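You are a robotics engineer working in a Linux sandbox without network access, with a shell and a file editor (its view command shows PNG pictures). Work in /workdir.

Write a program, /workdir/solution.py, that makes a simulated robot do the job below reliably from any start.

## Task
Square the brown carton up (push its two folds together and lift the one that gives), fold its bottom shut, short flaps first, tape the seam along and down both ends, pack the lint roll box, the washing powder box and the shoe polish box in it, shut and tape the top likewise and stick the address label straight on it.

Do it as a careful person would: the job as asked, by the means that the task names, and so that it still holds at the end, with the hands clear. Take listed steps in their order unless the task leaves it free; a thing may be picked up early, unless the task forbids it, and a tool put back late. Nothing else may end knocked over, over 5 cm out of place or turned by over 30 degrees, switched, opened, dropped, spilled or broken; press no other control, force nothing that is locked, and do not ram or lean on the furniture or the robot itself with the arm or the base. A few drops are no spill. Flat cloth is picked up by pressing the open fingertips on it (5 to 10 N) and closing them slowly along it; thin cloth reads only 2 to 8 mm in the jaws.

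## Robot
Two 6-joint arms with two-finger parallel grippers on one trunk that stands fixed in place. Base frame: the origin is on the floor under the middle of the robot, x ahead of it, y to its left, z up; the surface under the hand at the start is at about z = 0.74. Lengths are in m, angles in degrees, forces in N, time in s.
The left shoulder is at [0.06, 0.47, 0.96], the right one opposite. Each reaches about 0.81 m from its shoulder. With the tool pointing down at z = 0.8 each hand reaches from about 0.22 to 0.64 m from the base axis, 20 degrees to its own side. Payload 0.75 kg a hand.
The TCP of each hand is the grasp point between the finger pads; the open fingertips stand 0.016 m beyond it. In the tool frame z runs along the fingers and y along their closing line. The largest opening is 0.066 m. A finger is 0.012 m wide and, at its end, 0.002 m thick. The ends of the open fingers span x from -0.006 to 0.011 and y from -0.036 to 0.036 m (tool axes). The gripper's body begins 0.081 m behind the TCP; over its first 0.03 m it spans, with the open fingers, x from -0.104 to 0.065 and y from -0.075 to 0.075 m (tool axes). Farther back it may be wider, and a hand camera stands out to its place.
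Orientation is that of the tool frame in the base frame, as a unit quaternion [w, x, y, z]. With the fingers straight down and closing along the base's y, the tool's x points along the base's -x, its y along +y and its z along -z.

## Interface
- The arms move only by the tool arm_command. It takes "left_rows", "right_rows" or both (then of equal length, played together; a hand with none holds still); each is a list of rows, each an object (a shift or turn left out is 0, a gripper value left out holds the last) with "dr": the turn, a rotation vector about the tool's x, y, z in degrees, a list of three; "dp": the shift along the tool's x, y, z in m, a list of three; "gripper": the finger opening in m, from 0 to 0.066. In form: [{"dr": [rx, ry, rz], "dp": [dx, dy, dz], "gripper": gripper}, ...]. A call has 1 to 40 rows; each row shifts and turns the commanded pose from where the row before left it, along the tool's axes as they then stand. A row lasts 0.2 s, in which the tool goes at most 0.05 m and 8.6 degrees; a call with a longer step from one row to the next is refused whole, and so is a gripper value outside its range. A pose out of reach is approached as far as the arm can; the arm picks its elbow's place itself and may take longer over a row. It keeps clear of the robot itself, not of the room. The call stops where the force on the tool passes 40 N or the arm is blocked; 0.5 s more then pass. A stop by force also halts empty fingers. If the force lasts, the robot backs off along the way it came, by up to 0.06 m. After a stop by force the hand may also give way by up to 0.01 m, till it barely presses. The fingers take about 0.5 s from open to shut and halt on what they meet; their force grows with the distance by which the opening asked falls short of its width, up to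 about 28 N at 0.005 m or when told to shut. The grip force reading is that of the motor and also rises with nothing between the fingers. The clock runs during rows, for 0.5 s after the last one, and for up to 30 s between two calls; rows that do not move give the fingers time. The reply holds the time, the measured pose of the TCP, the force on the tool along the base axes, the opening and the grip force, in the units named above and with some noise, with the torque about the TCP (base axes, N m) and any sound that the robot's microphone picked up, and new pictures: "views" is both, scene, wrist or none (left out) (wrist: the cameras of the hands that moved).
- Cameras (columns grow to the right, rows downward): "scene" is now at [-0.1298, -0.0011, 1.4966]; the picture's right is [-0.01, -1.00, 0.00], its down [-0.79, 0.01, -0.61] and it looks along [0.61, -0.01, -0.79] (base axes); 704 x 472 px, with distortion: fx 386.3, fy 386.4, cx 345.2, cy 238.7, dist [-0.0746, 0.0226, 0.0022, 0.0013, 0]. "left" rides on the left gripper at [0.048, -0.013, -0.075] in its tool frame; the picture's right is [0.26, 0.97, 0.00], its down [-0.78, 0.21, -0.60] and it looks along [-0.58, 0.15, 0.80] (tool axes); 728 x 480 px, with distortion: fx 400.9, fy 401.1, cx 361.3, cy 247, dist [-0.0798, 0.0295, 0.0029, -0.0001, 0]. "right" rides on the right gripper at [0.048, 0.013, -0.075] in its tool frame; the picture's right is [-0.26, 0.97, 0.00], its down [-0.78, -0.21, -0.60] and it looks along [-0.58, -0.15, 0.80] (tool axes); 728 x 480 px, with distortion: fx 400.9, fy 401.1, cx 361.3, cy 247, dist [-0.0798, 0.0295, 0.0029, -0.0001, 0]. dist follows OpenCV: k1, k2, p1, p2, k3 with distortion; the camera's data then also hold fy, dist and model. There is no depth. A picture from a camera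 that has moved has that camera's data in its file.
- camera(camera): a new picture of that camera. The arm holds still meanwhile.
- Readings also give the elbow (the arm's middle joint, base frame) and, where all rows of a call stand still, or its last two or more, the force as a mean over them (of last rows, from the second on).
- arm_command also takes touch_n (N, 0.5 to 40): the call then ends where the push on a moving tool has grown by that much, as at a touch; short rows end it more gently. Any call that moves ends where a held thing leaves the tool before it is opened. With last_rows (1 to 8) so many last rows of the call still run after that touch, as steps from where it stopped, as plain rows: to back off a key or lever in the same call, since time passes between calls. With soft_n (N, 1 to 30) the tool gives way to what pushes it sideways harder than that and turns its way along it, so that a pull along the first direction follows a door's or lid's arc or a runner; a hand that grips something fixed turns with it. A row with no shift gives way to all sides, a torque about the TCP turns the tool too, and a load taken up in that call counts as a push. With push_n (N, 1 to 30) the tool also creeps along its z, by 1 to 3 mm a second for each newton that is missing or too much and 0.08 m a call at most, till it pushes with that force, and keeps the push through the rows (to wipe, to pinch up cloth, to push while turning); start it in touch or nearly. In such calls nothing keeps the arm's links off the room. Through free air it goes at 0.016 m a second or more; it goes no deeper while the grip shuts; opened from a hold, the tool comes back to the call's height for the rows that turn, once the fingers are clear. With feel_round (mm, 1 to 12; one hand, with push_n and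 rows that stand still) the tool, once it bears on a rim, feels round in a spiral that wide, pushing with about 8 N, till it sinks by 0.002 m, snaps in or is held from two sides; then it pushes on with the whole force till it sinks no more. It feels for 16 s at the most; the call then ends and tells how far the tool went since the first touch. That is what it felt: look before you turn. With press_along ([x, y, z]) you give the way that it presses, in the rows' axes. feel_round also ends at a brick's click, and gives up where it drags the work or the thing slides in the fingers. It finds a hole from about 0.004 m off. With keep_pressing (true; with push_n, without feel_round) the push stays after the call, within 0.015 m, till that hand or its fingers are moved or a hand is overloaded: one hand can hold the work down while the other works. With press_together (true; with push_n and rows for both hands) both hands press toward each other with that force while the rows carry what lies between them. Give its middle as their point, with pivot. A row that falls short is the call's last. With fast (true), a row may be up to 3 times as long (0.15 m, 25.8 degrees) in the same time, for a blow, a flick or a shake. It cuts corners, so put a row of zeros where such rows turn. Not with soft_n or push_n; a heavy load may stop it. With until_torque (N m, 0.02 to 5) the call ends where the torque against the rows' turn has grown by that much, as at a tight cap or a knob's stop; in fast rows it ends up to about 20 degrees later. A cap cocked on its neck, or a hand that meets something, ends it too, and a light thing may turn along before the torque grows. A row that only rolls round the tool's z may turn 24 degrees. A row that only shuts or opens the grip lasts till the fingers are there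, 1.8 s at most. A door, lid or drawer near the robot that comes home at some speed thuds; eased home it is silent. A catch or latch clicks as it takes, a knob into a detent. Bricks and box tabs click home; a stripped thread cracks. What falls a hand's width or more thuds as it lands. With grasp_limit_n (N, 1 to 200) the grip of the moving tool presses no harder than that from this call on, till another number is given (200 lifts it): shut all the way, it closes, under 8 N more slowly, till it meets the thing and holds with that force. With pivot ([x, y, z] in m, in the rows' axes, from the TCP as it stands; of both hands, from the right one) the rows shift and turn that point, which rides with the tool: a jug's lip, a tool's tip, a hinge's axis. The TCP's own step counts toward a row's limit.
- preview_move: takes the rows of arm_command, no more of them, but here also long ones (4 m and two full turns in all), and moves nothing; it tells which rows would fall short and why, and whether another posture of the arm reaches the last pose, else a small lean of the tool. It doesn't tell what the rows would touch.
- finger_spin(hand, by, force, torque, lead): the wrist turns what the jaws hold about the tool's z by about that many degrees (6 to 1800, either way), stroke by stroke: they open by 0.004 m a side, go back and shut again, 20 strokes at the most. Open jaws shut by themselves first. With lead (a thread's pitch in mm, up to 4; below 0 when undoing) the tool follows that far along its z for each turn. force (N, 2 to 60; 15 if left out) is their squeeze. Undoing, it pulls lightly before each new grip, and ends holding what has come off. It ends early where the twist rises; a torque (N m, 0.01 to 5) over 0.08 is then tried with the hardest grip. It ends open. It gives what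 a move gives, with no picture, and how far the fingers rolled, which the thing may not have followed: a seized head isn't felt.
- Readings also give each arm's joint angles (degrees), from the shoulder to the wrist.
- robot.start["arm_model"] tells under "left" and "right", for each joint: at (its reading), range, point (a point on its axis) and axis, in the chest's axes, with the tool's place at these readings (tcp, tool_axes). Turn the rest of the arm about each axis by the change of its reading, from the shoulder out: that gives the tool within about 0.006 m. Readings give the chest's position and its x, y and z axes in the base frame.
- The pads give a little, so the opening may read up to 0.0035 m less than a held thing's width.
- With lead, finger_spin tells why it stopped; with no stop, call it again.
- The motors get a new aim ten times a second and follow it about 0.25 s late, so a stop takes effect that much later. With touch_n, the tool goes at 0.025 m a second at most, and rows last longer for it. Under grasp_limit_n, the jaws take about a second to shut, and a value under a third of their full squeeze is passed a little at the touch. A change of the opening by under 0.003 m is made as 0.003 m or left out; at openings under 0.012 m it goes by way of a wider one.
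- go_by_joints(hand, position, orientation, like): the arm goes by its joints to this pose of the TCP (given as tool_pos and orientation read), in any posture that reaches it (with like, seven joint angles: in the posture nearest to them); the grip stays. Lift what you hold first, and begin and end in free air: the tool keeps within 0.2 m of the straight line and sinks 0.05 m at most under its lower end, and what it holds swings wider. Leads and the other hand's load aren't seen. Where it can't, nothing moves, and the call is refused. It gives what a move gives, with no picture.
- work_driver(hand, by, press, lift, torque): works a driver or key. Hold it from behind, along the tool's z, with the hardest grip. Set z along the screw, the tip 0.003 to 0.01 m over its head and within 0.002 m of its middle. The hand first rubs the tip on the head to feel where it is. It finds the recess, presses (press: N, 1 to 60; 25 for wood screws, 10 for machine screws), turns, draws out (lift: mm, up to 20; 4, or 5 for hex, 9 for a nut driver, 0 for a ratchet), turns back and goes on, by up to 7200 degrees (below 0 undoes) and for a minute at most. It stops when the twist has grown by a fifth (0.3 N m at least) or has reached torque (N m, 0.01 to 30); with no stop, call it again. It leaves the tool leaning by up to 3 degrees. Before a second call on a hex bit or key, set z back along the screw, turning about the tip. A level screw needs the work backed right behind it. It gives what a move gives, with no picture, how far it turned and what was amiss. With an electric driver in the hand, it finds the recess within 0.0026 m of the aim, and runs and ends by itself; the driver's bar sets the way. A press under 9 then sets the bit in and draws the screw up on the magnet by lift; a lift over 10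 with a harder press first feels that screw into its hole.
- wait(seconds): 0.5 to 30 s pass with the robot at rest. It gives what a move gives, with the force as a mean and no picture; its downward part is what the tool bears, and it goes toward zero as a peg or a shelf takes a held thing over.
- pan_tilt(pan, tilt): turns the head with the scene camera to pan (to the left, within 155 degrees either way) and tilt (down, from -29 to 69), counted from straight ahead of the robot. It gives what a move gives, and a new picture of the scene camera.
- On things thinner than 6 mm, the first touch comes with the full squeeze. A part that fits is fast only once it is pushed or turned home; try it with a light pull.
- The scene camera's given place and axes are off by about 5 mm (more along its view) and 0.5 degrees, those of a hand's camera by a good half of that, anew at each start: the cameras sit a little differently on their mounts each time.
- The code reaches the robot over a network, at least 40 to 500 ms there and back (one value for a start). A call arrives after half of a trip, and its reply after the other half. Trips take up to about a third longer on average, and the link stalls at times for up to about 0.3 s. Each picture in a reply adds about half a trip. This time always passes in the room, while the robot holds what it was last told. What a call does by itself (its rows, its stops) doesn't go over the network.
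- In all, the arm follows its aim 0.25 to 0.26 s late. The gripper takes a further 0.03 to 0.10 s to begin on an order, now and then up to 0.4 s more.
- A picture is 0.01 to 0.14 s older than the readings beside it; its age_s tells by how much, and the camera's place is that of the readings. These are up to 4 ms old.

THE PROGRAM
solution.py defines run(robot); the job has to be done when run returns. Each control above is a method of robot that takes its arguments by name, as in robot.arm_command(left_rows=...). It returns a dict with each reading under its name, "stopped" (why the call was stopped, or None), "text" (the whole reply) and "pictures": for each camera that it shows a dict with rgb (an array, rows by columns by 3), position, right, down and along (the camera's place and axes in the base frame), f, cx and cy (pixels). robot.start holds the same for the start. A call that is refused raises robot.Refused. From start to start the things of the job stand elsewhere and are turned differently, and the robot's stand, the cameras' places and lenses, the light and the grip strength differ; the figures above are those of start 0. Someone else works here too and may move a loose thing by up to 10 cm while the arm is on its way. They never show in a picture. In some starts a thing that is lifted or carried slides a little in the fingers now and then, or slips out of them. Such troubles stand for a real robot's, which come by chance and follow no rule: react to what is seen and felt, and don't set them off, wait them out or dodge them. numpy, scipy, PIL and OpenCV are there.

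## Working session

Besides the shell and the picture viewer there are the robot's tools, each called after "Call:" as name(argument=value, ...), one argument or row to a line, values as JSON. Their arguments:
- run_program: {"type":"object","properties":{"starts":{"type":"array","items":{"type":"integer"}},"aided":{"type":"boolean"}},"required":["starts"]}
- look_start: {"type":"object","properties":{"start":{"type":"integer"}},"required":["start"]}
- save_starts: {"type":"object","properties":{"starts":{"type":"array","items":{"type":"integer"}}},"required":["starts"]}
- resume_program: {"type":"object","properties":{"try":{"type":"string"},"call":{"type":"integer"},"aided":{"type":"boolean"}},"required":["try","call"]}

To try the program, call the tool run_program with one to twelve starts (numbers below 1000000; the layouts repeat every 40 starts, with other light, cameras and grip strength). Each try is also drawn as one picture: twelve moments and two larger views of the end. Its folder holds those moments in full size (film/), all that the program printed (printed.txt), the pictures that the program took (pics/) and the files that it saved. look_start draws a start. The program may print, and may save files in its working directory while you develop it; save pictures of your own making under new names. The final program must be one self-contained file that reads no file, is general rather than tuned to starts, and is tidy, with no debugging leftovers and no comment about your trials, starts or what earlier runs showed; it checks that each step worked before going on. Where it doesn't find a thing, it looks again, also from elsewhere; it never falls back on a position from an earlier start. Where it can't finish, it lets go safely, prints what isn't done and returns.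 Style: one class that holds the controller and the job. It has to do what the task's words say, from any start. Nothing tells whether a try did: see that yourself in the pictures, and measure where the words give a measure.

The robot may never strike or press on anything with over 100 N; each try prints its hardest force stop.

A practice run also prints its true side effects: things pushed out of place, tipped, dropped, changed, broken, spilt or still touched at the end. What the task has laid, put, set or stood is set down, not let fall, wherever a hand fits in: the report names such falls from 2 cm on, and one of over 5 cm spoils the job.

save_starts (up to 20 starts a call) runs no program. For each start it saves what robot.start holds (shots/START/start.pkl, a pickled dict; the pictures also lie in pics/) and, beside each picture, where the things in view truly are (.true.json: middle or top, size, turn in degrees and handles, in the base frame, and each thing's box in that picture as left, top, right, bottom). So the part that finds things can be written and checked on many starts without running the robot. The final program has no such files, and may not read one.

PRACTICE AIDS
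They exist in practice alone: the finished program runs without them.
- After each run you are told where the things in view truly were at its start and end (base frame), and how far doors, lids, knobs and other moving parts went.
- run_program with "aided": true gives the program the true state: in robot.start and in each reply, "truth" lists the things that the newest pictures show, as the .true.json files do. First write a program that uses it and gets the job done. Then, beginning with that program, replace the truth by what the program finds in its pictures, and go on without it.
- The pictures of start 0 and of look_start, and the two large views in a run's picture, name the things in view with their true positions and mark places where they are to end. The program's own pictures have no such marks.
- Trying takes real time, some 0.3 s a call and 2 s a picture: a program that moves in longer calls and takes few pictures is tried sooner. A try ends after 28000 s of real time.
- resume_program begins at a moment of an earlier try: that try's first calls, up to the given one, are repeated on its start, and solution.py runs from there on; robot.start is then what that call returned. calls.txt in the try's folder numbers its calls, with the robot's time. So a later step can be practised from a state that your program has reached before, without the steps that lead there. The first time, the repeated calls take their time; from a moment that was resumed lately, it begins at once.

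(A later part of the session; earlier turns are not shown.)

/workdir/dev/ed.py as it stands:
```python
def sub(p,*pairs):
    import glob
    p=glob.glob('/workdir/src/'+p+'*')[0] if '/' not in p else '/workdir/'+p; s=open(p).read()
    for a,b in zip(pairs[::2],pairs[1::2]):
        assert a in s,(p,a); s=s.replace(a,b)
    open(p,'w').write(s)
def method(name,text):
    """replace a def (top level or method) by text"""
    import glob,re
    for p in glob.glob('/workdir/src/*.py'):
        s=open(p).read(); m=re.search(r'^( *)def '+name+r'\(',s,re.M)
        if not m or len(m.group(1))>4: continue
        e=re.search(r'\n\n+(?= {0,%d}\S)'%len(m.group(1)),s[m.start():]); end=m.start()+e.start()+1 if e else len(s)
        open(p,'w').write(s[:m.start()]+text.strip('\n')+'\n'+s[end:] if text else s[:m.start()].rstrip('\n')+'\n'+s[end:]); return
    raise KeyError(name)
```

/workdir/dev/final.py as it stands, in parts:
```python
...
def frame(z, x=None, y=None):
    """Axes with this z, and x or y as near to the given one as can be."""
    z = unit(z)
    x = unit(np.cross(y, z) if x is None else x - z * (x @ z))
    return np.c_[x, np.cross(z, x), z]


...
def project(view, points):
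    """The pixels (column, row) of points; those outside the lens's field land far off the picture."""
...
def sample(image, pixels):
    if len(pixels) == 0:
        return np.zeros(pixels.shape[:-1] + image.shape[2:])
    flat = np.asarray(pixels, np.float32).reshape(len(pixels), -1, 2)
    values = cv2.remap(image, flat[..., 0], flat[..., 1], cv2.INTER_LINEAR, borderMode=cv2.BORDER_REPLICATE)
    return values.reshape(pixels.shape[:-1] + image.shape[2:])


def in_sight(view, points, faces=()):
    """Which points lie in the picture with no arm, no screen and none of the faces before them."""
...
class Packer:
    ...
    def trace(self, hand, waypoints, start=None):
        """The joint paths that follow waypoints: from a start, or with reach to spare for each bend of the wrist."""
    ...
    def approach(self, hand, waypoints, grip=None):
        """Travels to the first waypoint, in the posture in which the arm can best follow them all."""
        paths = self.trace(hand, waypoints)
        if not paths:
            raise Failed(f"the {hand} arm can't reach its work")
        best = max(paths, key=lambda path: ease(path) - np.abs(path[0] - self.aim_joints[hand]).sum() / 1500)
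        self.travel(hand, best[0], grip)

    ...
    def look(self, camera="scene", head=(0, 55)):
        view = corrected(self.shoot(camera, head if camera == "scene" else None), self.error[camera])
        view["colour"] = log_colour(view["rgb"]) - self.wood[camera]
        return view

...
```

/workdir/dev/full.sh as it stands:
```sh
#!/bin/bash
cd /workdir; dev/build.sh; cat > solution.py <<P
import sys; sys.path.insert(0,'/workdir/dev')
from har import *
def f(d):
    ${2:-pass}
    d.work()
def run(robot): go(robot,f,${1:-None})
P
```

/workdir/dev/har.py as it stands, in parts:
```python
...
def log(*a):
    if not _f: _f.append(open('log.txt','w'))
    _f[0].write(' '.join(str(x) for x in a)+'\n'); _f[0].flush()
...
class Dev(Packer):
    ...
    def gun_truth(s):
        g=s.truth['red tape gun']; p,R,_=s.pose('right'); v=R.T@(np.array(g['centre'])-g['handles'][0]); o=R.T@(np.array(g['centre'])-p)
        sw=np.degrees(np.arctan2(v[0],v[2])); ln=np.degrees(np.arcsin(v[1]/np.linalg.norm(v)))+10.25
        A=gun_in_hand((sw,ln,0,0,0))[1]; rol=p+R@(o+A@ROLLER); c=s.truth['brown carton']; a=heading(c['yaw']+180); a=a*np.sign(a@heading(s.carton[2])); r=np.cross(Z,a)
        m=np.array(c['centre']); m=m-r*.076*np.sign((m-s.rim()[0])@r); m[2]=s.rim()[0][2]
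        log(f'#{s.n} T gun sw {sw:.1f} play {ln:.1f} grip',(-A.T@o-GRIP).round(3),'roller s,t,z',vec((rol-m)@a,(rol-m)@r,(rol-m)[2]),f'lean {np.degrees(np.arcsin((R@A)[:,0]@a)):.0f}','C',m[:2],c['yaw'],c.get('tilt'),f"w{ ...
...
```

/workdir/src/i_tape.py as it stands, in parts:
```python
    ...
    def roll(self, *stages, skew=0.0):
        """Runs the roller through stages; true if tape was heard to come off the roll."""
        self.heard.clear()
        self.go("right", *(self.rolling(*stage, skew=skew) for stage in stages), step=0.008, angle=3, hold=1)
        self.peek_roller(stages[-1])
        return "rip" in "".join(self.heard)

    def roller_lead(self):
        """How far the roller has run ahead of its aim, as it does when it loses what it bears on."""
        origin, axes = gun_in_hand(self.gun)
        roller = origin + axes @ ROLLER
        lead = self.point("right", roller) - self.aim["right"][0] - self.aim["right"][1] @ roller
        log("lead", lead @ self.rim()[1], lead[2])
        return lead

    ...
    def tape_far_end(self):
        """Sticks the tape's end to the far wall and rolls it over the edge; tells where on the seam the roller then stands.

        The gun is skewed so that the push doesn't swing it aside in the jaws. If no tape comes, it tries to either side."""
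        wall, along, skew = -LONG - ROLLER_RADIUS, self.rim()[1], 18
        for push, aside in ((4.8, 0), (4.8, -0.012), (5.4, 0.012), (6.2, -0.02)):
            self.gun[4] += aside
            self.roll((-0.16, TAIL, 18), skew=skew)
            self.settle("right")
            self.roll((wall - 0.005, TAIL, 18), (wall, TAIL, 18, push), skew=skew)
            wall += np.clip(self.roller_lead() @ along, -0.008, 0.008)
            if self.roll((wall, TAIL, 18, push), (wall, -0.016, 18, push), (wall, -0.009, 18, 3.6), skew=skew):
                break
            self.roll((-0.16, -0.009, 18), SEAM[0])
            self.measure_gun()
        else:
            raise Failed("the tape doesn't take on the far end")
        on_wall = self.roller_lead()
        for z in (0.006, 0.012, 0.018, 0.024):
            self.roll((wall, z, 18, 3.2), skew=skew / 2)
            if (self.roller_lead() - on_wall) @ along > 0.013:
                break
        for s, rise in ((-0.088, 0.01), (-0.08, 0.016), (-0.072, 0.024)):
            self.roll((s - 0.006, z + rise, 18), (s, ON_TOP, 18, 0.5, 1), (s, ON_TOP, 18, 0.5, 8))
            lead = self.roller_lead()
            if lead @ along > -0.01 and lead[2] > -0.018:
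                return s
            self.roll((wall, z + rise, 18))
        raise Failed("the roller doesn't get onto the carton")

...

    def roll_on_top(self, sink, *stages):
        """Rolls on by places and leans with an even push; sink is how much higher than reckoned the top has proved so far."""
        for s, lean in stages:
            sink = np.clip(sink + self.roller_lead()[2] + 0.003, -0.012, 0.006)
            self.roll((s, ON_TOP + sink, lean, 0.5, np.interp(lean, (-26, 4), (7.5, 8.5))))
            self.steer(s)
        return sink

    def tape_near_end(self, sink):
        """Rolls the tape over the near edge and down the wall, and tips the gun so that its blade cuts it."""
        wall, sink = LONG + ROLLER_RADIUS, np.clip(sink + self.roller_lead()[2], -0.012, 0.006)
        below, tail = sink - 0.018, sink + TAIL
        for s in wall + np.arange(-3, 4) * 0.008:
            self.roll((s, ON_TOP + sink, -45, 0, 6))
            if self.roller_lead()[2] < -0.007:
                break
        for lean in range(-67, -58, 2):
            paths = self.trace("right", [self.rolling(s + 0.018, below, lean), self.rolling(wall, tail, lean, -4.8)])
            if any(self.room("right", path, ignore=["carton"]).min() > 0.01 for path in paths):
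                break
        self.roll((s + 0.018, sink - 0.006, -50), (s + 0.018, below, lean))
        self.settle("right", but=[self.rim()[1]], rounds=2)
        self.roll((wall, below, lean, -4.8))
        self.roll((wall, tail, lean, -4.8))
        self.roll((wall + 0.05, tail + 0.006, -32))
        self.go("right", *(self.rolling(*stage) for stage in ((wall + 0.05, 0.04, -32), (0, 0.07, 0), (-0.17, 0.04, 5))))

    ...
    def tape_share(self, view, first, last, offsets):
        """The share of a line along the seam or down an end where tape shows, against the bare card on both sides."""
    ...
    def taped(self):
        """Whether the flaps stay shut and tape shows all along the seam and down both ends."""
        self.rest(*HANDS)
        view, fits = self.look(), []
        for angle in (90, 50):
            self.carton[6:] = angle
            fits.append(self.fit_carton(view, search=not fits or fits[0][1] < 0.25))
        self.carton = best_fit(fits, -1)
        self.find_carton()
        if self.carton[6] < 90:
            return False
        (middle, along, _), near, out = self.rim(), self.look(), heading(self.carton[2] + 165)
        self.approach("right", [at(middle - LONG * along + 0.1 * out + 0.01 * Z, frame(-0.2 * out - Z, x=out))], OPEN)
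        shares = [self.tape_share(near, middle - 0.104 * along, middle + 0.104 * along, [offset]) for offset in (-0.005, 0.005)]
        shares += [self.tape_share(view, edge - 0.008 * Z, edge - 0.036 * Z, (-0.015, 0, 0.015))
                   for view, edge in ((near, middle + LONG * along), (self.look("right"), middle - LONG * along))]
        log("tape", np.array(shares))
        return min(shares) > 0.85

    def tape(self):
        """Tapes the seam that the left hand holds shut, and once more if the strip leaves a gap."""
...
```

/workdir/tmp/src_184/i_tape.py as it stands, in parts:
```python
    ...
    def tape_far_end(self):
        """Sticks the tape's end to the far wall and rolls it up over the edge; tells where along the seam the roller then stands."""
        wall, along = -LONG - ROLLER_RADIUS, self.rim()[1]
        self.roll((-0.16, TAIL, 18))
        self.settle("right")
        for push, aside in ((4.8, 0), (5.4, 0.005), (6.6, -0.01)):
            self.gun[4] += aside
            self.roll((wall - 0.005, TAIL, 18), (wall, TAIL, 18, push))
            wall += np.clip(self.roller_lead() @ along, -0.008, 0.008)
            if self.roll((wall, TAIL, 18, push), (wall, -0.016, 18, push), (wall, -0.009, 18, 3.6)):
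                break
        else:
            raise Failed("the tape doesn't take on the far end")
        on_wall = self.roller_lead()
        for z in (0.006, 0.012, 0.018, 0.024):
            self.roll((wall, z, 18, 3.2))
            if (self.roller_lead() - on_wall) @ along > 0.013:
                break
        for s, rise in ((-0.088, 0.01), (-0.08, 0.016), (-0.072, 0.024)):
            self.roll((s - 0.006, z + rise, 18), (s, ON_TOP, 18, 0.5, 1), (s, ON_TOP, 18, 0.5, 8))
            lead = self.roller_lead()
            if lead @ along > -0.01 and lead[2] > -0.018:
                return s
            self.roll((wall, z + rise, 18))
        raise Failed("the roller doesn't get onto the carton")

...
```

```bash
cd /workdir && python - <<'E'
import sys; sys.path.insert(0,'dev')
from ed import *
sub('i_',
'''        wall, along, skew = -LONG - ROLLER_RADIUS, self.rim()[1], 18
        for push, aside in ((4.8, 0), (4.8, -0.012), (5.4, 0.012), (6.2, -0.02)):
''','''        wall, along = -LONG - ROLLER_RADIUS, self.rim()[1]
        for push, aside, skew in ((4.8, 0, 11), (5.4, -0.005, 11), (6, -0.016, 10), (6, 0.012, 3), (6.5, -0.008, 0)):
''',
'''            self.roll((s, ON_TOP + sink, -45, 0, 6))''','''            self.roll((s, ON_TOP + sink, -45, 0, 7.5))''',
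'''        self.approach("right", [at(middle - LONG * along + 0.1 * out + 0.01 * Z, frame(-0.2 * out - Z, x=out))], OPEN)
        shares = [self.tape_share(near, middle - 0.104 * along, middle + 0.104 * along, [offset]) for offset in (-0.005, 0.005)]
''','''        shares = [self.tape_share(near, middle - 0.104 * along, middle + 0.104 * along, [offset]) for offset in (-0.005, 0.005)]
        behind = [at(middle - LONG * along + 0.1 * out + 0.01 * Z, frame(-0.2 * out - Z, x=out))]
        if not self.trace("right", behind):
            log("tape [ unreachable", shares)
            return False
        self.approach("right", behind, OPEN)
''')
method('steer','''
    def roller_astray(self, s):
        """How far the roller's black end stands beside its track; nought if that doesn't show clearly."""
        view, (middle, along, right), cells = self.look(), self.rim(), np.linspace(-0.034, 0.034, 69)
        grid = middle + ON_TOP * Z + (s + cells)[:, None, None] * along + (ROLLER_END + cells)[:, None] * right
        shade = sample(view["colour"], project(view, grid))[..., 2]
        spot = (cv2.GaussianBlur(shade, (0, 0), 8) - cv2.GaussianBlur(shade, (0, 0), 3))[10:-10, 16:-16]
        i, j = np.add(np.unravel_index(spot.argmax(), spot.shape), (10, 16))
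        log("steer", s, cells[i].round(3), cells[j].round(3), spot.max().round(2), in_sight(view, grid[i, j][None])[0]); self.gun_truth()
        return cells[j] if spot.max() > 0.3 and in_sight(view, grid[i, j][None])[0] else 0.0
''')
method('roll_on_top','''
    def roll_on_top(self, sink, *stages):
        """Rolls on by places and leans with an even push; sink is how much higher than reckoned the top has proved so far.

        A roller far off its track means that the gun has swung in the jaws, which is made good with the push taken off."""
        for s, lean in stages:
            sink = np.clip(sink + self.roller_lead()[2] + 0.003, -0.012, 0.006)
            stage = (s, ON_TOP + sink, lean, 0.5, np.interp(lean, (-26, 4), (9, 8.5)))
            self.roll(stage)
            astray = self.roller_astray(s)
            if abs(astray) > 0.0085:
                self.roll(stage[:3])
                self.gun[0] += np.degrees(np.clip(astray, -0.014, 0.014) / (ROLLER - GRIP)[0])
                self.roll(stage[:3], stage)
            else:
                self.gun[4] -= 0.8 * astray
        return sink
''')
E
sed -n '/def tape(self)/,$p' src/i_tape.py; grep -n "def lift_across" -A30 src/*.py | cut -c1-170; grep -n "def shutting_place" -B12 -A14 src/*.py | cut -c1-170; dev/full.sh None "d.spy=0; d.until=5"
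```

```text
    def tape(self):
        """Tapes the seam that the left hand holds shut, and once more if the strip leaves a gap."""
        for attempt in range(3):
            if attempt:
                if np.any(np.abs(self.carton[:3] - self.shutting_place()) > (0.025, 0.025, 6)):
                    self.lift_across(self.shutting_place())
                    if self.taped():
                        return
                self.hold_shut()
            self.take_gun(); self.mark("ready")
            try:
                self.lay_tape()
                self.put_gun_back()
            except GunDropped:
                self.lift_off("left", 0.04)
            self.restore_gun()
            if self.taped():
                return
        raise Failed("the tape doesn't cover the seam and both ends")
src/j_pack.py:55:    def lift_across(self, goal):
src/j_pack.py-56-        self.get_ready(lambda: each_hand(self.lifting(goal)), 0)
src/j_pack.py-57-        stages = self.lifting(goal)
src/j_pack.py-58-        self.together(*stages[:2])
src/j_pack.py-59-        self.settle(*HANDS, within=0.004)
src/j_pack.py-60-        self.together(*stages[2:6], step=0.008, angle=4); self.peek()
src/j_pack.py-61-        self.together(*stages[6:], step=0.008); self.peek()
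src/j_pack.py-62-        self.carton[:3] = goal
src/j_pack.py-63-        self.enclose()
src/j_pack.py-64-
src/j_pack.py-65-    def fetch_boxes(self, zones):
src/j_pack.py-66-        """Takes away the boxes that lie in the zones, or would be hard to reach while the carton is packed."""
src/j_pack.py-67-        for name in GOODS:
src/j_pack.py-68-            if name in self.boxes_in(zones) or self.things[name][1] > -0.08:
src/j_pack.py-69-                for _ in range(5):
src/j_pack.py-70-                    if not self.move_box(name, *itertools.product((zones, []), (PACKING_LEANS, LEANS))):
src/j_pack.py-71-                        break
src/j_pack.py-72-        self.clear(zones)
src/j_pack.py-73-
src/j_pack.py-74-    def turn_over(self):
src/j_pack.py-75-        """Clears the table round the carton, turns it onto its taped bottom and brings it to the place for packing."""
src/j_pack.py-76-        goal = self.turning_place()
src/j_pack.py-77-        zones = [on_table(self.packing_place(), (0.24, 0.225, 0.18), (0, -0.028)), on_table(goal, (0.24, 0.27, 0.01)),
src/j_pack.py-78-                 on_table(goal, (0.21, 0.17, 0.01), (-0.215, -0.01))]
src/j_pack.py-79-        self.fetch_boxes(zones); self.mark("fetched")
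src/j_pack.py-80-        self.lift_across(goal); self.mark("across")
src/j_pack.py-81-        if not self.clear(zones):
src/j_pack.py-82-            raise Failed("a box is in the way of turning the carton")
src/j_pack.py-83-        self.get_ready(lambda: each_hand(self.turning(self.carton, goal)), 0, OPEN)
src/j_pack.py-84-        stages = self.turning(self.carton, goal)
src/j_pack.py-85-        self.together(*stages[:2])
src/g_square.py-1-
src/g_square.py-2-    # Squaring the carton up
src/g_square.py-3-
src/g_square.py-4-    def shutting_room(self, things):
src/g_square.py-5-        return [clearance(things, [on_table(place, size) for size in ((2 * LONG, 2 * SHORT, 0.1), (0.36, 0.07, 0.1))])
src/g_square.py-6-                for place in SHUTTING]
src/g_square.py-7-
src/g_square.py:8:    def shutting_place(self):
src/g_square.py-9-        return SHUTTING[np.minimum(self.shutting_room(self.blocks_of("gun", "label")), 0.035).argmax()]
src/g_square.py-10-
src/g_square.py-11-    def at_folds(self, place, gap=0.0, lift=0.0, angle=0.0, push=0.0):
src/g_square.py-12-        """Waypoints with a fingertip at each fold of the flat carton, as it opens by an angle."""
src/g_square.py-13-        along, fold = heading(place[2]), 0.15 * (Z * sin(angle) + heading(place[2]) * (1 - cos(angle)))
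src/g_square.py-14-        middle, thrust = vec(*place[:2], TABLE + lift), push * unit(FLAT[0] * along - fold)
src/g_square.py-15-        roll = np.interp(place[2], (90, 114), (0.05, 0.45))
src/g_square.py-16-        return {hand: at(middle - SIDE[hand] * along * (FLAT[0] / 2 + gap) + rise, turn(along, roll * max(0, lean - 10))
src/g_square.py-17-                         @ frame(SIDE[hand] * along * sin(lean) - Z * cos(lean), y=along), FOLD_TIP[hand], SIDE[hand] * thrust)
src/g_square.py-18-                for hand, lean, rise in (("left", max(10, angle - 50), (0.003 + 0.0001 * angle) * Z),
src/g_square.py-19-                                         ("right", 6, fold + 0.008 * Z))}
src/g_square.py-20-
src/g_square.py-21-    def at_corners(self, tube, gap=0.0, lift=0.0, effort=0.0):
src/g_square.py-22-        """Waypoints with the left fingertips behind the opened carton's left fold, and the right ones astride its right fold."""
```

Call:
run_program(
  starts=[259,71,251,59,200,73,219,211],
  aided=true,
)

```text
start 259: the program ran to its end; ended at 831 s after 438 calls; force stops 0; side effects: none; picture: runs/203_start259/film.png
truly, at the start (base frame, m): brown carton middle [0.341, -0.028, 0.742], turned -93.0 degrees; lint roll box middle [0.546, 0.043, 0.763], turned -137.0 degrees; brown carton inside top [0.296, -0.026, 0.818], turned -93.0 degrees; washing powder box middle [0.602, -0.115, 0.76], turned -83.0 degrees; shoe polish box middle [0.529, -0.245, 0.758], turned -49.0 degrees; address label middle [0.423, 0.242, 0.815], turned -83.0 degrees; brown carton left wall middle [0.343, 0.007, 0.748], turned to 2.0 degrees (shut 90.0, open 0.0); label feeder middle [0.448, 0.245, 0.777], turned -83.0 degrees; brown carton left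 bottom flap middle [0.258, 0.011, 0.748], turned to 0.0 degrees (shut 90.0, open 0.0); brown carton left top flap middle [0.428, 0.002, 0.748], turned to 0.0 degrees (shut 90.0, open 0.0); brown carton back wall middle [0.333, -0.178, 0.751], turned to 178.0 degrees (shut 90.0, open 0.0); brown carton front bottom flap middle [0.252, -0.024, 0.742], turned to 0.0 degrees (shut 90.0, open 0.0); brown carton back bottom flap middle [0.244, -0.173, 0.751], turned to 0.0 degrees (shut 90.0, open 0.0); brown carton front top flap middle [0.43, -0.033, 0.742], turned to 0.0 degrees (shut 90.0, open 0.0); brown carton back top flap middle [0.422, -0.183, 0.751], turned to 0.0 degrees (shut 90.0, open 0.0); red tape gun middle [0.395, -0.397, 0.769], turned 0.0 degrees
truly, at the end (base frame, m): brown carton middle [0.333, -0.201, 0.866], turned -44.0 degrees; lint roll box middle [0.546, 0.043, 0.763], turned -137.0 degrees; brown carton inside top [0.387, -0.146, 0.911], turned -44.0 degrees; washing powder box middle [0.602, -0.115, 0.76], turned -83.0 degrees; shoe polish box middle [0.574, -0.278, 0.758], turned -41.0 degrees; address label middle [0.423, 0.242, 0.815], turned -83.0 degrees; twin castor middle [0.505, 0.482, 0.784], turned -90.0 degrees; twin castor middle [0.505, 0.558, 0.784], turned -90.0 degrees; red tape gun middle [0.39, -0.401, 0.769], turned -3.0 degrees; twin castor middle [0.585, 0.482, 0.784], turned -90.0 degrees; twin castor middle [0.585, 0.558, 0.784], turned -90.0 degrees; brown carton front bottom flap middle [0.36, -0.174, 0.917], turned to 90.2 degrees (shut 90.0, open 0.0); castor block middle [0.545, 0.53, 0.753], turned -90.0 degrees; label feeder middle [0.448, 0.245, 0.777], turned -83.0 degrees; brown carton back bottom flap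 middle [0.414, -0.119, 0.917], turned to 90.3 degrees (shut 90.0, open 0.0); brown carton front top flap middle [0.334, -0.201, 0.778], turned to 0.7 degrees (shut 90.0, open 0.0)
truly, parts that move: brown carton left wall turns from 90 (shut) to 0 (open) degrees: 2 at the start, 2 to 135 on the way, 89.6 at the end; brown carton left bottom flap turns from 90 (shut) to 0 (open) degrees: 0 at the start, -13.2 to 104.9 on the way, 90 at the end; brown carton left top flap turns from 90 (shut) to 0 (open) degrees: 0 at the start, 0 to 0 on the way, 0 at the end; brown carton back wall turns from 90 (shut) to 0 (open) degrees: 178 at the start, 45 to 178 on the way, 90.4 at the end; brown carton front bottom flap turns from 90 (shut) to 0 (open) degrees: 0 at the start, -0.6 to 91.1 on the way, 90.2 at the end; brown carton back bottom flap turns from 90 (shut) to 0 (open) degrees: 0 at the start, -9.1 to 90.3 on the way, 90.3 at the end; brown carton front top flap turns from 90 (shut) to 0 (open) degrees: 0 at the start, -1.6 to 4.3 on the way, 0.7 at the end; brown carton back top flap turns from 90 (shut) to 0 (open) degrees: 0 at the start, -1.6 to 3.7 on the way, 0.8 at the end

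start 71: the program ran to its end; ended at 667 s after 345 calls; force stops 0; side effects: none; picture: runs/203_start71/film.png
truly, at the start (base frame, m): brown carton middle [0.311, -0.043, 0.742], turned -63.0 degrees; lint roll box middle [0.362, 0.263, 0.763], turned -115.0 degrees; brown carton inside top [0.271, -0.063, 0.818], turned -63.0 degrees; washing powder box middle [0.587, 0.008, 0.76], turned 146.0 degrees; shoe polish box middle [0.594, -0.18, 0.758], turned 145.0 degrees; address label middle [0.526, 0.194, 0.815], turned -63.0 degrees; brown carton left top flap middle [0.371, 0.027, 0.748], turned to 0.0 degrees (shut 90.0, open 0.0); brown carton left wall middle [0.295, -0.011, 0.748], turned to 2.0 degrees (shut 90.0, open 0.0); brown carton front top flap middle [0.39, -0.003, 0.742], turned to 0.0 degrees (shut 90.0, open 0.0); brown carton front bottom flap middle [0.231, -0.082, 0.742], turned to 0.0 degrees (shut 90.0, open 0.0); brown carton left bottom flap middle [0.219, -0.049, 0.748], turned to 0.0 degrees (shut 90.0, open 0.0); brown carton back bottom flap middle [0.298, -0.217, 0.751], turned to 0.0 degrees (shut 90.0, open 0.0); brown carton back wall middle [0.378, -0.177, 0.751], turned to 178.0 degrees (shut 90.0, open 0.0); label feeder middle [0.549, 0.206, 0.777], turned -63.0 degrees; brown carton back top flap middle [0.457, -0.137, 0.751], turned to 0.0 degrees (shut 90.0, open 0.0); red tape gun middle [0.497, -0.319, 0.769], turned 2.0 degrees
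truly, at the end (base frame, m): brown carton middle [0.333, -0.141, 0.866], turned -42.0 degrees; lint roll box middle [0.362, 0.263, 0.763], turned -115.0 degrees; brown carton inside top [0.384, -0.083, 0.911], turned -42.0 degrees; washing powder box middle [0.587, 0.008, 0.76], turned 146.0 degrees; shoe polish box middle [0.594, -0.18, 0.758], turned 145.0 degrees; address label middle [0.526, 0.194, 0.815], turned -63.0 degrees; twin castor middle [0.505, 0.533, 0.784], turned -90.0 degrees; twin castor middle [0.505, 0.609, 0.784], turned -90.0 degrees; twin castor middle [0.585, 0.533, 0.784], turned -90.0 degrees; twin castor middle [0.585, 0.609, 0.784], turned -90.0 degrees; castor block middle [0.545, 0.58, 0.753], turned -90.0 degrees; red tape gun middle [0.489, -0.32, 0.769], turned 2.0 degrees; brown carton right bottom flap middle [0.44, -0.133, 0.908], turned to 97.7 degrees (shut 90.0, open 0.0); brown carton front bottom flap middle [0.358, -0.112, 0.917], turned to 90.3 degrees (shut 90.0, open 0.0); brown carton right wall middle [0.468, -0.158, 0.866], turned to 89.3 degrees (shut 90.0, open 0.0)
truly, parts that move: brown carton left top flap turns from 90 (shut) to 0 (open) degrees: 0 at the start, 0 to 0 on the way, -0 at the end; brown carton left wall turns from 90 (shut) to 0 (open) degrees: 2 at the start, 2 to 135 on the way, 89.3 at the end; brown carton front top flap turns from 90 (shut) to 0 (open) degrees: 0 at the start, -3.7 to 3.1 on the way, 1.1 at the end; brown carton front bottom flap turns from 90 (shut) to 0 (open) degrees: 0 at the start, -2 to 90.8 on the way, 90.3 at the end; brown carton left bottom flap turns from 90 (shut) to 0 (open) degrees: 0 at the start, -12.2 to 98.2 on the way, 90 at the end; brown carton back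 bottom flap turns from 90 (shut) to 0 (open) degrees: 0 at the start, -22.3 to 90.3 on the way, 90.3 at the end; brown carton back wall turns from 90 (shut) to 0 (open) degrees: 178 at the start, 45 to 178 on the way, 90.7 at the end; brown carton back top flap turns from 90 (shut) to 0 (open) degrees: 0 at the start, -1.9 to 4.6 on the way, 0.2 at the end

start 251: the program ran to its end; ended at 636 s after 337 calls; force stops 0; side effects: none; picture: runs/203_start251/film.png
truly, at the start (base frame, m): brown carton middle [0.385, 0.077, 0.742], turned -99.0 degrees; lint roll box middle [0.61, 0.091, 0.763], turned 134.0 degrees; brown carton inside top [0.341, 0.084, 0.818], turned -99.0 degrees; washing powder box middle [0.5, 0.282, 0.76], turned -92.0 degrees; shoe polish box middle [0.57, -0.087, 0.758], turned -52.0 degrees; address label middle [0.6, 0.289, 0.815], turned -94.0 degrees; brown carton back wall middle [0.36, -0.071, 0.751], turned to 178.0 degrees (shut 90.0, open 0.0); brown carton back bottom flap middle [0.273, -0.056, 0.751], turned to 0.0 degrees (shut 90.0, open 0.0); brown carton back top flap middle [0.448, -0.086, 0.751], turned to 0.0 degrees (shut 90.0, open 0.0); brown carton front bottom flap middle [0.298, 0.091, 0.742], turned to 0.0 degrees (shut 90.0, open 0.0); brown carton front top flap middle [0.473, 0.062, 0.742], turned to 0.0 degrees (shut 90.0, open 0.0); brown carton left wall middle [0.391, 0.111, 0.748], turned to 2.0 degrees (shut 90.0, open 0.0); brown carton left bottom flap middle [0.307, 0.125, 0.748], turned to 0.0 degrees (shut 90.0, open 0.0); brown carton left top flap middle [0.475, 0.097, 0.748], turned to 0.0 degrees (shut 90.0, open 0.0); label feeder middle [0.626, 0.287, 0.777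], turned -94.0 degrees; twin castor middle [0.555, 0.532, 0.784], turned -90.0 degrees
truly, at the end (base frame, m): brown carton middle [0.342, -0.19, 0.866], turned -42.0 degrees; lint roll box middle [0.61, 0.091, 0.763], turned 134.0 degrees; brown carton inside top [0.393, -0.133, 0.911], turned -42.0 degrees; washing powder box middle [0.5, 0.282, 0.76], turned -92.0 degrees; shoe polish box middle [0.57, -0.087, 0.758], turned -52.0 degrees; address label middle [0.6, 0.289, 0.815], turned -94.0 degrees; twin castor middle [0.555, 0.532, 0.784], turned -90.0 degrees; twin castor middle [0.555, 0.608, 0.784], turned -90.0 degrees; brown carton right bottom flap middle [0.45, -0.182, 0.908], turned to 97.2 degrees (shut 90.0, open 0.0); brown carton front bottom flap middle [0.368, -0.161, 0.917], turned to 90.3 degrees (shut 90.0, open 0.0); brown carton right wall middle [0.478, -0.208, 0.866], turned to 88.8 degrees (shut 90.0, open 0.0); red tape gun middle [0.525, -0.355, 0.769], turned -6.0 degrees; twin castor middle [0.635, 0.532, 0.784], turned -90.0 degrees; twin castor middle [0.635, 0.608, 0.784], turned -90.0 degrees; castor block middle [0.595, 0.58, 0.753], turned -90.0 degrees; brown carton back bottom flap middle [0.421, -0.106, 0.917], turned to 90.3 degrees (shut 90.0, open 0.0)
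truly, parts that move: brown carton back wall turns from 90 (shut) to 0 (open) degrees: 178 at the start, 45 to 178 on the way, 91.2 at the end; brown carton back bottom flap turns from 90 (shut) to 0 (open) degrees: 0 at the start, -10.2 to 90.3 on the way, 90.3 at the end; brown carton back top flap turns from 90 (shut) to 0 (open) degrees: 0 at the start, -0.3 to 3.6 on the way, 0.3 at the end; brown carton front bottom flap turns from 90 (shut) to 0 (open) degrees: 0 at the start, 0 to 90.8 on the way, 90.3 at the end; brown carton front top flap turns from 90 (shut) to 0 (open) degrees: 0 at the start, -2.6 to 1.6 on the way, 1 at the end; brown carton left wall turns from 90 (shut) to 0 (open) degrees: 2 at the start, 2 to 135 on the way, 88.8 at the end; brown carton left bottom flap turns from 90 (shut) to 0 (open) degrees: 0 at the start, -13.7 to 100.2 on the way, 90 at the end; brown carton left top flap turns from 90 (shut) to 0 (open) degrees: 0 at the start, 0 to 0 on the way, 0 at the end

start 59: the program ran to its end; ended at 680 s after 374 calls; force stops 0; side effects: none; picture: runs/203_start59/film.png
truly, at the start (base frame, m): brown carton middle [0.341, -0.028, 0.742], turned -93.0 degrees; lint roll box middle [0.546, 0.043, 0.763], turned -137.0 degrees; brown carton inside top [0.296, -0.026, 0.818], turned -93.0 degrees; washing powder box middle [0.602, -0.115, 0.76], turned -83.0 degrees; shoe polish box middle [0.529, -0.245, 0.758], turned -49.0 degrees; address label middle [0.423, 0.242, 0.815], turned -83.0 degrees; label feeder middle [0.448, 0.245, 0.777], turned -83.0 degrees; brown carton left wall middle [0.343, 0.007, 0.748], turned to 2.0 degrees (shut 90.0, open 0.0); brown carton left bottom flap middle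 [0.258, 0.011, 0.748], turned to 0.0 degrees (shut 90.0, open 0.0); brown carton left top flap middle [0.428, 0.002, 0.748], turned to 0.0 degrees (shut 90.0, open 0.0); brown carton back bottom flap middle [0.244, -0.173, 0.751], turned to 0.0 degrees (shut 90.0, open 0.0); brown carton front bottom flap middle [0.252, -0.024, 0.742], turned to 0.0 degrees (shut 90.0, open 0.0); brown carton back wall middle [0.333, -0.178, 0.751], turned to 178.0 degrees (shut 90.0, open 0.0); brown carton front top flap middle [0.43, -0.033, 0.742], turned to 0.0 degrees (shut 90.0, open 0.0); brown carton back top flap middle [0.422, -0.183, 0.751], turned to 0.0 degrees (shut 90.0, open 0.0); red tape gun middle [0.395, -0.397, 0.769], turned 0.0 degrees
truly, at the end (base frame, m): brown carton middle [0.333, -0.213, 0.866], turned -40.0 degrees; lint roll box middle [0.546, 0.043, 0.763], turned -137.0 degrees; brown carton inside top [0.382, -0.154, 0.911], turned -40.0 degrees; washing powder box middle [0.602, -0.115, 0.76], turned -83.0 degrees; shoe polish box middle [0.574, -0.28, 0.758], turned -41.0 degrees; address label middle [0.423, 0.242, 0.815], turned -83.0 degrees; twin castor middle [0.505, 0.482, 0.784], turned -90.0 degrees; twin castor middle [0.505, 0.558, 0.784], turned -90.0 degrees; red tape gun middle [0.398, -0.404, 0.769], turned -3.0 degrees; brown carton front bottom flap middle [0.357, -0.184, 0.917], turned to 90.2 degrees (shut 90.0, open 0.0); twin castor middle [0.585, 0.482, 0.784], turned -90.0 degrees; twin castor middle [0.585, 0.558, 0.784], turned -90.0 degrees; castor block middle [0.545, 0.53, 0.753], turned -90.0 degrees; label feeder middle [0.448, 0.245, 0.777], turned -83.0 degrees; brown carton back bottom flap middle [0.408, -0.125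, 0.917], turned to 90.3 degrees (shut 90.0, open 0.0); brown carton front top flap middle [0.333, -0.212, 0.778], turned to 1.3 degrees (shut 90.0, open 0.0)
truly, parts that move: brown carton left wall turns from 90 (shut) to 0 (open) degrees: 2 at the start, 2 to 135 on the way, 89.6 at the end; brown carton left bottom flap turns from 90 (shut) to 0 (open) degrees: 0 at the start, -13.1 to 105.3 on the way, 90 at the end; brown carton left top flap turns from 90 (shut) to 0 (open) degrees: 0 at the start, 0 to 0 on the way, 0 at the end; brown carton back bottom flap turns from 90 (shut) to 0 (open) degrees: 0 at the start, -7 to 90.4 on the way, 90.3 at the end; brown carton front bottom flap turns from 90 (shut) to 0 (open) degrees: 0 at the start, -1.3 to 91.1 on the way, 90.2 at the end; brown carton back wall turns from 90 (shut) to 0 (open) degrees: 178 at the start, 45 to 178 on the way, 90.4 at the end; brown carton front top flap turns from 90 (shut) to 0 (open) degrees: 0 at the start, -0.9 to 4.2 on the way, 1.3 at the end; brown carton back top flap turns from 90 (shut) to 0 (open) degrees: 0 at the start, -1.1 to 3.6 on the way, 1.2 at the end

start 200: the program ran to its end; ended at 650 s after 340 calls; force stops 0; side effects: none; picture: runs/203_start200/film.png
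truly, at the start (base frame, m): brown carton middle [0.405, 0.005, 0.742], turned -90.0 degrees; lint roll box middle [0.595, 0.079, 0.763], turned 138.0 degrees; brown carton inside top [0.36, 0.005, 0.818], turned -90.0 degrees; washing powder box middle [0.629, -0.098, 0.76], turned 10.0 degrees; shoe polish box middle [0.6, -0.205, 0.758], turned -177.0 degrees; address label middle [0.55, 0.22, 0.815], turned -90.0 degrees; brown carton back wall middle [0.405, -0.145, 0.751], turned to 178.0 degrees (shut 90.0, open 0.0); brown carton back bottom flap middle [0.316, -0.145, 0.751], turned to 0.0 degrees (shut 90.0, open 0.0); brown carton back top flap middle [0.494, -0.145, 0.751], turned to 0.0 degrees (shut 90.0, open 0.0); brown carton left wall middle [0.405, 0.04, 0.748], turned to 2.0 degrees (shut 90.0, open 0.0); brown carton left bottom flap middle [0.32, 0.04, 0.748], turned to 0.0 degrees (shut 90.0, open 0.0); label feeder middle [0.576, 0.22, 0.777], turned -90.0 degrees; brown carton left top flap middle [0.49, 0.04, 0.748], turned to 0.0 degrees (shut 90.0, open 0.0); red tape gun middle [0.444, -0.403, 0.769], turned 5.0 degrees; brown carton front bottom flap middle [0.316, 0.005, 0.742], turned to 0.0 degrees (shut 90.0, open 0.0); brown carton front top flap middle [0.494, 0.005, 0.742], turned to 0.0 degrees (shut 90.0, open 0.0)
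truly, at the end (base frame, m): brown carton middle [0.337, -0.207, 0.866], turned -45.0 degrees; lint roll box middle [0.604, 0.09, 0.763], turned 132.0 degrees; brown carton inside top [0.391, -0.153, 0.911], turned -45.0 degrees; washing powder box middle [0.629, -0.098, 0.76], turned 10.0 degrees; shoe polish box middle [0.6, -0.205, 0.758], turned -177.0 degrees; address label middle [0.55, 0.22, 0.815], turned -90.0 degrees; red tape gun middle [0.447, -0.409, 0.769], turned 2.0 degrees; twin castor middle [0.555, 0.482, 0.784], turned -90.0 degrees; twin castor middle [0.555, 0.558, 0.784], turned -90.0 degrees; brown carton front bottom flap middle [0.364, -0.18, 0.917], turned to 90.2 degrees (shut 90.0, open 0.0); twin castor middle [0.635, 0.482, 0.784], turned -90.0 degrees; twin castor middle [0.635, 0.558, 0.784], turned -90.0 degrees; castor block middle [0.595, 0.53, 0.753], turned -90.0 degrees; brown carton back bottom flap middle [0.42, -0.127, 0.917], turned to 90.3 degrees (shut 90.0, open 0.0); brown carton front top flap middle [0.337, -0.207, 0.778], turned to 1.2 degrees (shut 90.0, open 0.0)
truly, parts that move: brown carton back wall turns from 90 (shut) to 0 (open) degrees: 178 at the start, 45 to 178 on the way, 90.5 at the end; brown carton back bottom flap turns from 90 (shut) to 0 (open) degrees: 0 at the start, -24.7 to 90.4 on the way, 90.3 at the end; brown carton back top flap turns from 90 (shut) to 0 (open) degrees: 0 at the start, -1.4 to 2.3 on the way, 0.6 at the end; brown carton left wall turns from 90 (shut) to 0 (open) degrees: 2 at the start, 2 to 135 on the way, 89.5 at the end; brown carton left bottom flap turns from 90 (shut) to 0 (open) degrees: 0 at the start, -12.3 to 101.8 on the way, 90 at the end; brown carton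 left top flap turns from 90 (shut) to 0 (open) degrees: 0 at the start, 0 to 0.3 on the way, 0.2 at the end; brown carton front bottom flap turns from 90 (shut) to 0 (open) degrees: 0 at the start, 0 to 91 on the way, 90.2 at the end; brown carton front top flap turns from 90 (shut) to 0 (open) degrees: 0 at the start, -0.5 to 3.3 on the way, 1.2 at the end

start 73: the program ran to its end; ended at 793 s after 434 calls; force stops 0; side effects: none; picture: runs/203_start73/film.png
truly, at the start (base frame, m): lint roll box middle [0.343, 0.286, 0.763], turned -127.0 degrees; brown carton inside top [0.276, 0.096, 0.818], turned -86.0 degrees; washing powder box middle [0.532, 0.054, 0.76], turned 56.0 degrees; shoe polish box middle [0.566, 0.193, 0.758], turned -140.0 degrees; address label middle [0.504, 0.33, 0.815], turned -65.0 degrees; brown carton back wall middle [0.332, -0.05, 0.751], turned to 178.0 degrees (shut 90.0, open 0.0); brown carton back bottom flap middle [0.244, -0.057, 0.751], turned to 0.0 degrees (shut 90.0, open 0.0); brown carton front bottom flap middle [0.232, 0.093, 0.742], turned to 0.0 degrees (shut 90.0, open 0.0); brown carton back top flap middle [0.421, -0.043, 0.751], turned to 0.0 degrees (shut 90.0, open 0.0); brown carton left wall middle [0.318, 0.135, 0.748], turned to 2.0 degrees (shut 90.0, open 0.0); brown carton left bottom flap middle [0.233, 0.128, 0.748], turned to 0.0 degrees (shut 90.0, open 0.0); brown carton front top flap middle [0.409, 0.106, 0.742], turned to 0.0 degrees (shut 90.0, open 0.0); brown carton left top flap middle [0.403, 0.141, 0.748], turned to 0.0 degrees (shut 90.0, open 0.0); twin castor middle [0.455, 0.582, 0.784], turned -90.0 degrees; label feeder middle [0.528, 0.341, 0.777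], turned -65.0 degrees; twin castor middle [0.535, 0.582, 0.784], turned -90.0 degrees
truly, at the end (base frame, m): brown carton middle [0.333, -0.143, 0.866], turned -38.0 degrees; lint roll box middle [0.354, 0.3, 0.763], turned -111.0 degrees; brown carton inside top [0.381, -0.083, 0.911], turned -38.0 degrees; washing powder box middle [0.532, 0.054, 0.76], turned 56.0 degrees; shoe polish box middle [0.566, 0.193, 0.758], turned -140.0 degrees; address label middle [0.504, 0.33, 0.815], turned -65.0 degrees; twin castor middle [0.455, 0.582, 0.784], turned -90.0 degrees; twin castor middle [0.455, 0.659, 0.784], turned -90.0 degrees; twin castor middle [0.535, 0.582, 0.784], turned -90.0 degrees; twin castor middle [0.535, 0.658, 0.784], turned -90.0 degrees; castor block middle [0.495, 0.63, 0.753], turned -90.0 degrees; red tape gun middle [0.419, -0.302, 0.769], turned 5.0 degrees; label feeder middle [0.528, 0.341, 0.777], turned -65.0 degrees; brown carton right bottom flap middle [0.44, -0.129, 0.909], turned to 96.0 degrees (shut 90.0, open 0.0); brown carton front bottom flap middle [0.357, -0.113, 0.917], turned to 90.3 degrees (shut 90.0, open 0.0); brown carton right wall middle [0.469, -0.153, 0.866], turned to 89.0 degrees (shut 90.0, open 0.0)
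truly, parts that move: brown carton back wall turns from 90 (shut) to 0 (open) degrees: 178 at the start, 45 to 178 on the way, 91 at the end; brown carton back bottom flap turns from 90 (shut) to 0 (open) degrees: 0 at the start, -8.9 to 90.3 on the way, 90.3 at the end; brown carton front bottom flap turns from 90 (shut) to 0 (open) degrees: 0 at the start, -1.5 to 90.7 on the way, 90.3 at the end; brown carton back top flap turns from 90 (shut) to 0 (open) degrees: 0 at the start, -1.7 to 2.8 on the way, 1.5 at the end; brown carton left wall turns from 90 (shut) to 0 (open) degrees: 2 at the start, 2 to 135 on the way, 89 at the end; brown carton left bottom flap turns from 90 (shut) to 0 (open) degrees: 0 at the start, -13 to 97.1 on the way, 90 at the end; brown carton front top flap turns from 90 (shut) to 0 (open) degrees: 0 at the start, -1 to 3.8 on the way, 1 at the end; brown carton left top flap turns from 90 (shut) to 0 (open) degrees: 0 at the start, 0 to 0 on the way, 0 at the end

start 219: the program ran to its end; ended at 715 s after 382 calls; force stops 0; side effects: none; picture: runs/203_start219/film.png
truly, at the start (base frame, m): brown carton middle [0.341, -0.028, 0.742], turned -93.0 degrees; lint roll box middle [0.546, 0.043, 0.763], turned -137.0 degrees; brown carton inside top [0.296, -0.026, 0.818], turned -93.0 degrees; washing powder box middle [0.602, -0.115, 0.76], turned -83.0 degrees; shoe polish box middle [0.529, -0.245, 0.758], turned -49.0 degrees; address label middle [0.423, 0.242, 0.815], turned -83.0 degrees; label feeder middle [0.448, 0.245, 0.777], turned -83.0 degrees; brown carton left wall middle [0.343, 0.007, 0.748], turned to 2.0 degrees (shut 90.0, open 0.0); brown carton left bottom flap middle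 [0.258, 0.011, 0.748], turned to 0.0 degrees (shut 90.0, open 0.0); brown carton back bottom flap middle [0.244, -0.173, 0.751], turned to 0.0 degrees (shut 90.0, open 0.0); brown carton left top flap middle [0.428, 0.002, 0.748], turned to 0.0 degrees (shut 90.0, open 0.0); brown carton back wall middle [0.333, -0.178, 0.751], turned to 178.0 degrees (shut 90.0, open 0.0); brown carton front bottom flap middle [0.252, -0.024, 0.742], turned to 0.0 degrees (shut 90.0, open 0.0); brown carton front top flap middle [0.43, -0.033, 0.742], turned to 0.0 degrees (shut 90.0, open 0.0); brown carton back top flap middle [0.422, -0.183, 0.751], turned to 0.0 degrees (shut 90.0, open 0.0); red tape gun middle [0.395, -0.397, 0.769], turned 0.0 degrees
truly, at the end (base frame, m): brown carton middle [0.332, -0.207, 0.866], turned -42.0 degrees; lint roll box middle [0.546, 0.043, 0.763], turned -137.0 degrees; brown carton inside top [0.384, -0.15, 0.911], turned -42.0 degrees; washing powder box middle [0.602, -0.115, 0.76], turned -83.0 degrees; shoe polish box middle [0.572, -0.281, 0.758], turned -41.0 degrees; address label middle [0.423, 0.242, 0.815], turned -83.0 degrees; twin castor middle [0.505, 0.482, 0.784], turned -90.0 degrees; twin castor middle [0.505, 0.558, 0.784], turned -90.0 degrees; red tape gun middle [0.393, -0.401, 0.769], turned -2.0 degrees; brown carton front bottom flap middle [0.358, -0.179, 0.917], turned to 90.3 degrees (shut 90.0, open 0.0); twin castor middle [0.585, 0.482, 0.784], turned -90.0 degrees; twin castor middle [0.585, 0.558, 0.784], turned -90.0 degrees; castor block middle [0.545, 0.53, 0.753], turned -90.0 degrees; label feeder middle [0.448, 0.245, 0.777], turned -83.0 degrees; brown carton back bottom flap middle [0.41, -0.121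, 0.917], turned to 90.3 degrees (shut 90.0, open 0.0); brown carton front top flap middle [0.333, -0.206, 0.778], turned to 1.0 degrees (shut 90.0, open 0.0)
truly, parts that move: brown carton left wall turns from 90 (shut) to 0 (open) degrees: 2 at the start, 2 to 135 on the way, 89.9 at the end; brown carton left bottom flap turns from 90 (shut) to 0 (open) degrees: 0 at the start, -14.4 to 107.8 on the way, 90 at the end; brown carton back bottom flap turns from 90 (shut) to 0 (open) degrees: 0 at the start, -9.5 to 90.3 on the way, 90.3 at the end; brown carton left top flap turns from 90 (shut) to 0 (open) degrees: 0 at the start, 0 to 0 on the way, 0 at the end; brown carton back wall turns from 90 (shut) to 0 (open) degrees: 178 at the start, 45 to 178 on the way, 90.1 at the end; brown carton front bottom flap turns from 90 (shut) to 0 (open) degrees: 0 at the start, -0.8 to 90.9 on the way, 90.3 at the end; brown carton front top flap turns from 90 (shut) to 0 (open) degrees: 0 at the start, -0.1 to 4.2 on the way, 1 at the end; brown carton back top flap turns from 90 (shut) to 0 (open) degrees: 0 at the start, -1.3 to 1.7 on the way, 1.2 at the end

start 211: the program ran to its end; ended at 681 s after 342 calls; force stops 0; side effects: none; picture: runs/203_start211/film.png
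truly, at the start (base frame, m): lint roll box middle [0.61, 0.091, 0.763], turned 134.0 degrees; brown carton inside top [0.341, 0.084, 0.818], turned -99.0 degrees; washing powder box middle [0.5, 0.282, 0.76], turned -92.0 degrees; shoe polish box middle [0.57, -0.087, 0.758], turned -52.0 degrees; address label middle [0.6, 0.289, 0.815], turned -94.0 degrees; brown carton back wall middle [0.36, -0.071, 0.751], turned to 178.0 degrees (shut 90.0, open 0.0); brown carton back bottom flap middle [0.273, -0.056, 0.751], turned to 0.0 degrees (shut 90.0, open 0.0); brown carton back top flap middle [0.448, -0.086, 0.751], turned to 0.0 degrees (shut 90.0, open 0.0); label feeder middle [0.626, 0.287, 0.777], turned -94.0 degrees; twin castor middle [0.555, 0.532, 0.784], turned -90.0 degrees; brown carton front bottom flap middle [0.298, 0.091, 0.742], turned to 0.0 degrees (shut 90.0, open 0.0); brown carton left wall middle [0.391, 0.111, 0.748], turned to 2.0 degrees (shut 90.0, open 0.0); brown carton front top flap middle [0.473, 0.062, 0.742], turned to 0.0 degrees (shut 90.0, open 0.0); brown carton left bottom flap middle [0.307, 0.125, 0.748], turned to 0.0 degrees (shut 90.0, open 0.0); brown carton left top flap middle [0.475, 0.097, 0.748], turned to 0.0 degrees (shut 90.0, open 0.0); twin castor middle [0.635, 0.532, 0.784], turned -90.0 degrees
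truly, at the end (base frame, m): brown carton middle [0.344, -0.195, 0.866], turned -41.0 degrees; lint roll box middle [0.61, 0.091, 0.763], turned 134.0 degrees; brown carton inside top [0.395, -0.137, 0.911], turned -41.0 degrees; washing powder box middle [0.5, 0.282, 0.76], turned -92.0 degrees; shoe polish box middle [0.57, -0.087, 0.758], turned -52.0 degrees; address label middle [0.6, 0.289, 0.815], turned -94.0 degrees; twin castor middle [0.555, 0.532, 0.784], turned -90.0 degrees; twin castor middle [0.555, 0.608, 0.784], turned -90.0 degrees; brown carton right bottom flap middle [0.451, -0.186, 0.908], turned to 97.3 degrees (shut 90.0, open 0.0); brown carton front bottom flap middle [0.369, -0.166, 0.917], turned to 90.3 degrees (shut 90.0, open 0.0); brown carton right wall middle [0.48, -0.211, 0.866], turned to 89.4 degrees (shut 90.0, open 0.0); red tape gun middle [0.52, -0.357, 0.769], turned -5.0 degrees; twin castor middle [0.635, 0.532, 0.784], turned -90.0 degrees; twin castor middle [0.635, 0.608, 0.784], turned -90.0 degrees; castor block middle [0.595, 0.58, 0.753], turned -90.0 degrees; brown carton back bottom flap middle [0.421, -0.109, 0.917], turned to 90.3 degrees (shut 90.0, open 0.0)
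truly, parts that move: brown carton back wall turns from 90 (shut) to 0 (open) degrees: 178 at the start, 45 to 178 on the way, 90.6 at the end; brown carton back bottom flap turns from 90 (shut) to 0 (open) degrees: 0 at the start, -9.2 to 90.3 on the way, 90.3 at the end; brown carton back top flap turns from 90 (shut) to 0 (open) degrees: 0 at the start, -1.5 to 3.7 on the way, 0.5 at the end; brown carton front bottom flap turns from 90 (shut) to 0 (open) degrees: 0 at the start, 0 to 90.9 on the way, 90.3 at the end; brown carton left wall turns from 90 (shut) to 0 (open) degrees: 2 at the start, 2 to 135 on the way, 89.4 at the end; brown carton front top flap turns from 90 (shut) to 0 (open) degrees: 0 at the start, -3.1 to 2.4 on the way, 0.3 at the end; brown carton left bottom flap turns from 90 (shut) to 0 (open) degrees: 0 at the start, -13.2 to 101.1 on the way, 90 at the end; brown carton left top flap turns from 90 (shut) to 0 (open) degrees: 0 at the start, 0 to 0 on the way, 0 at the end
```

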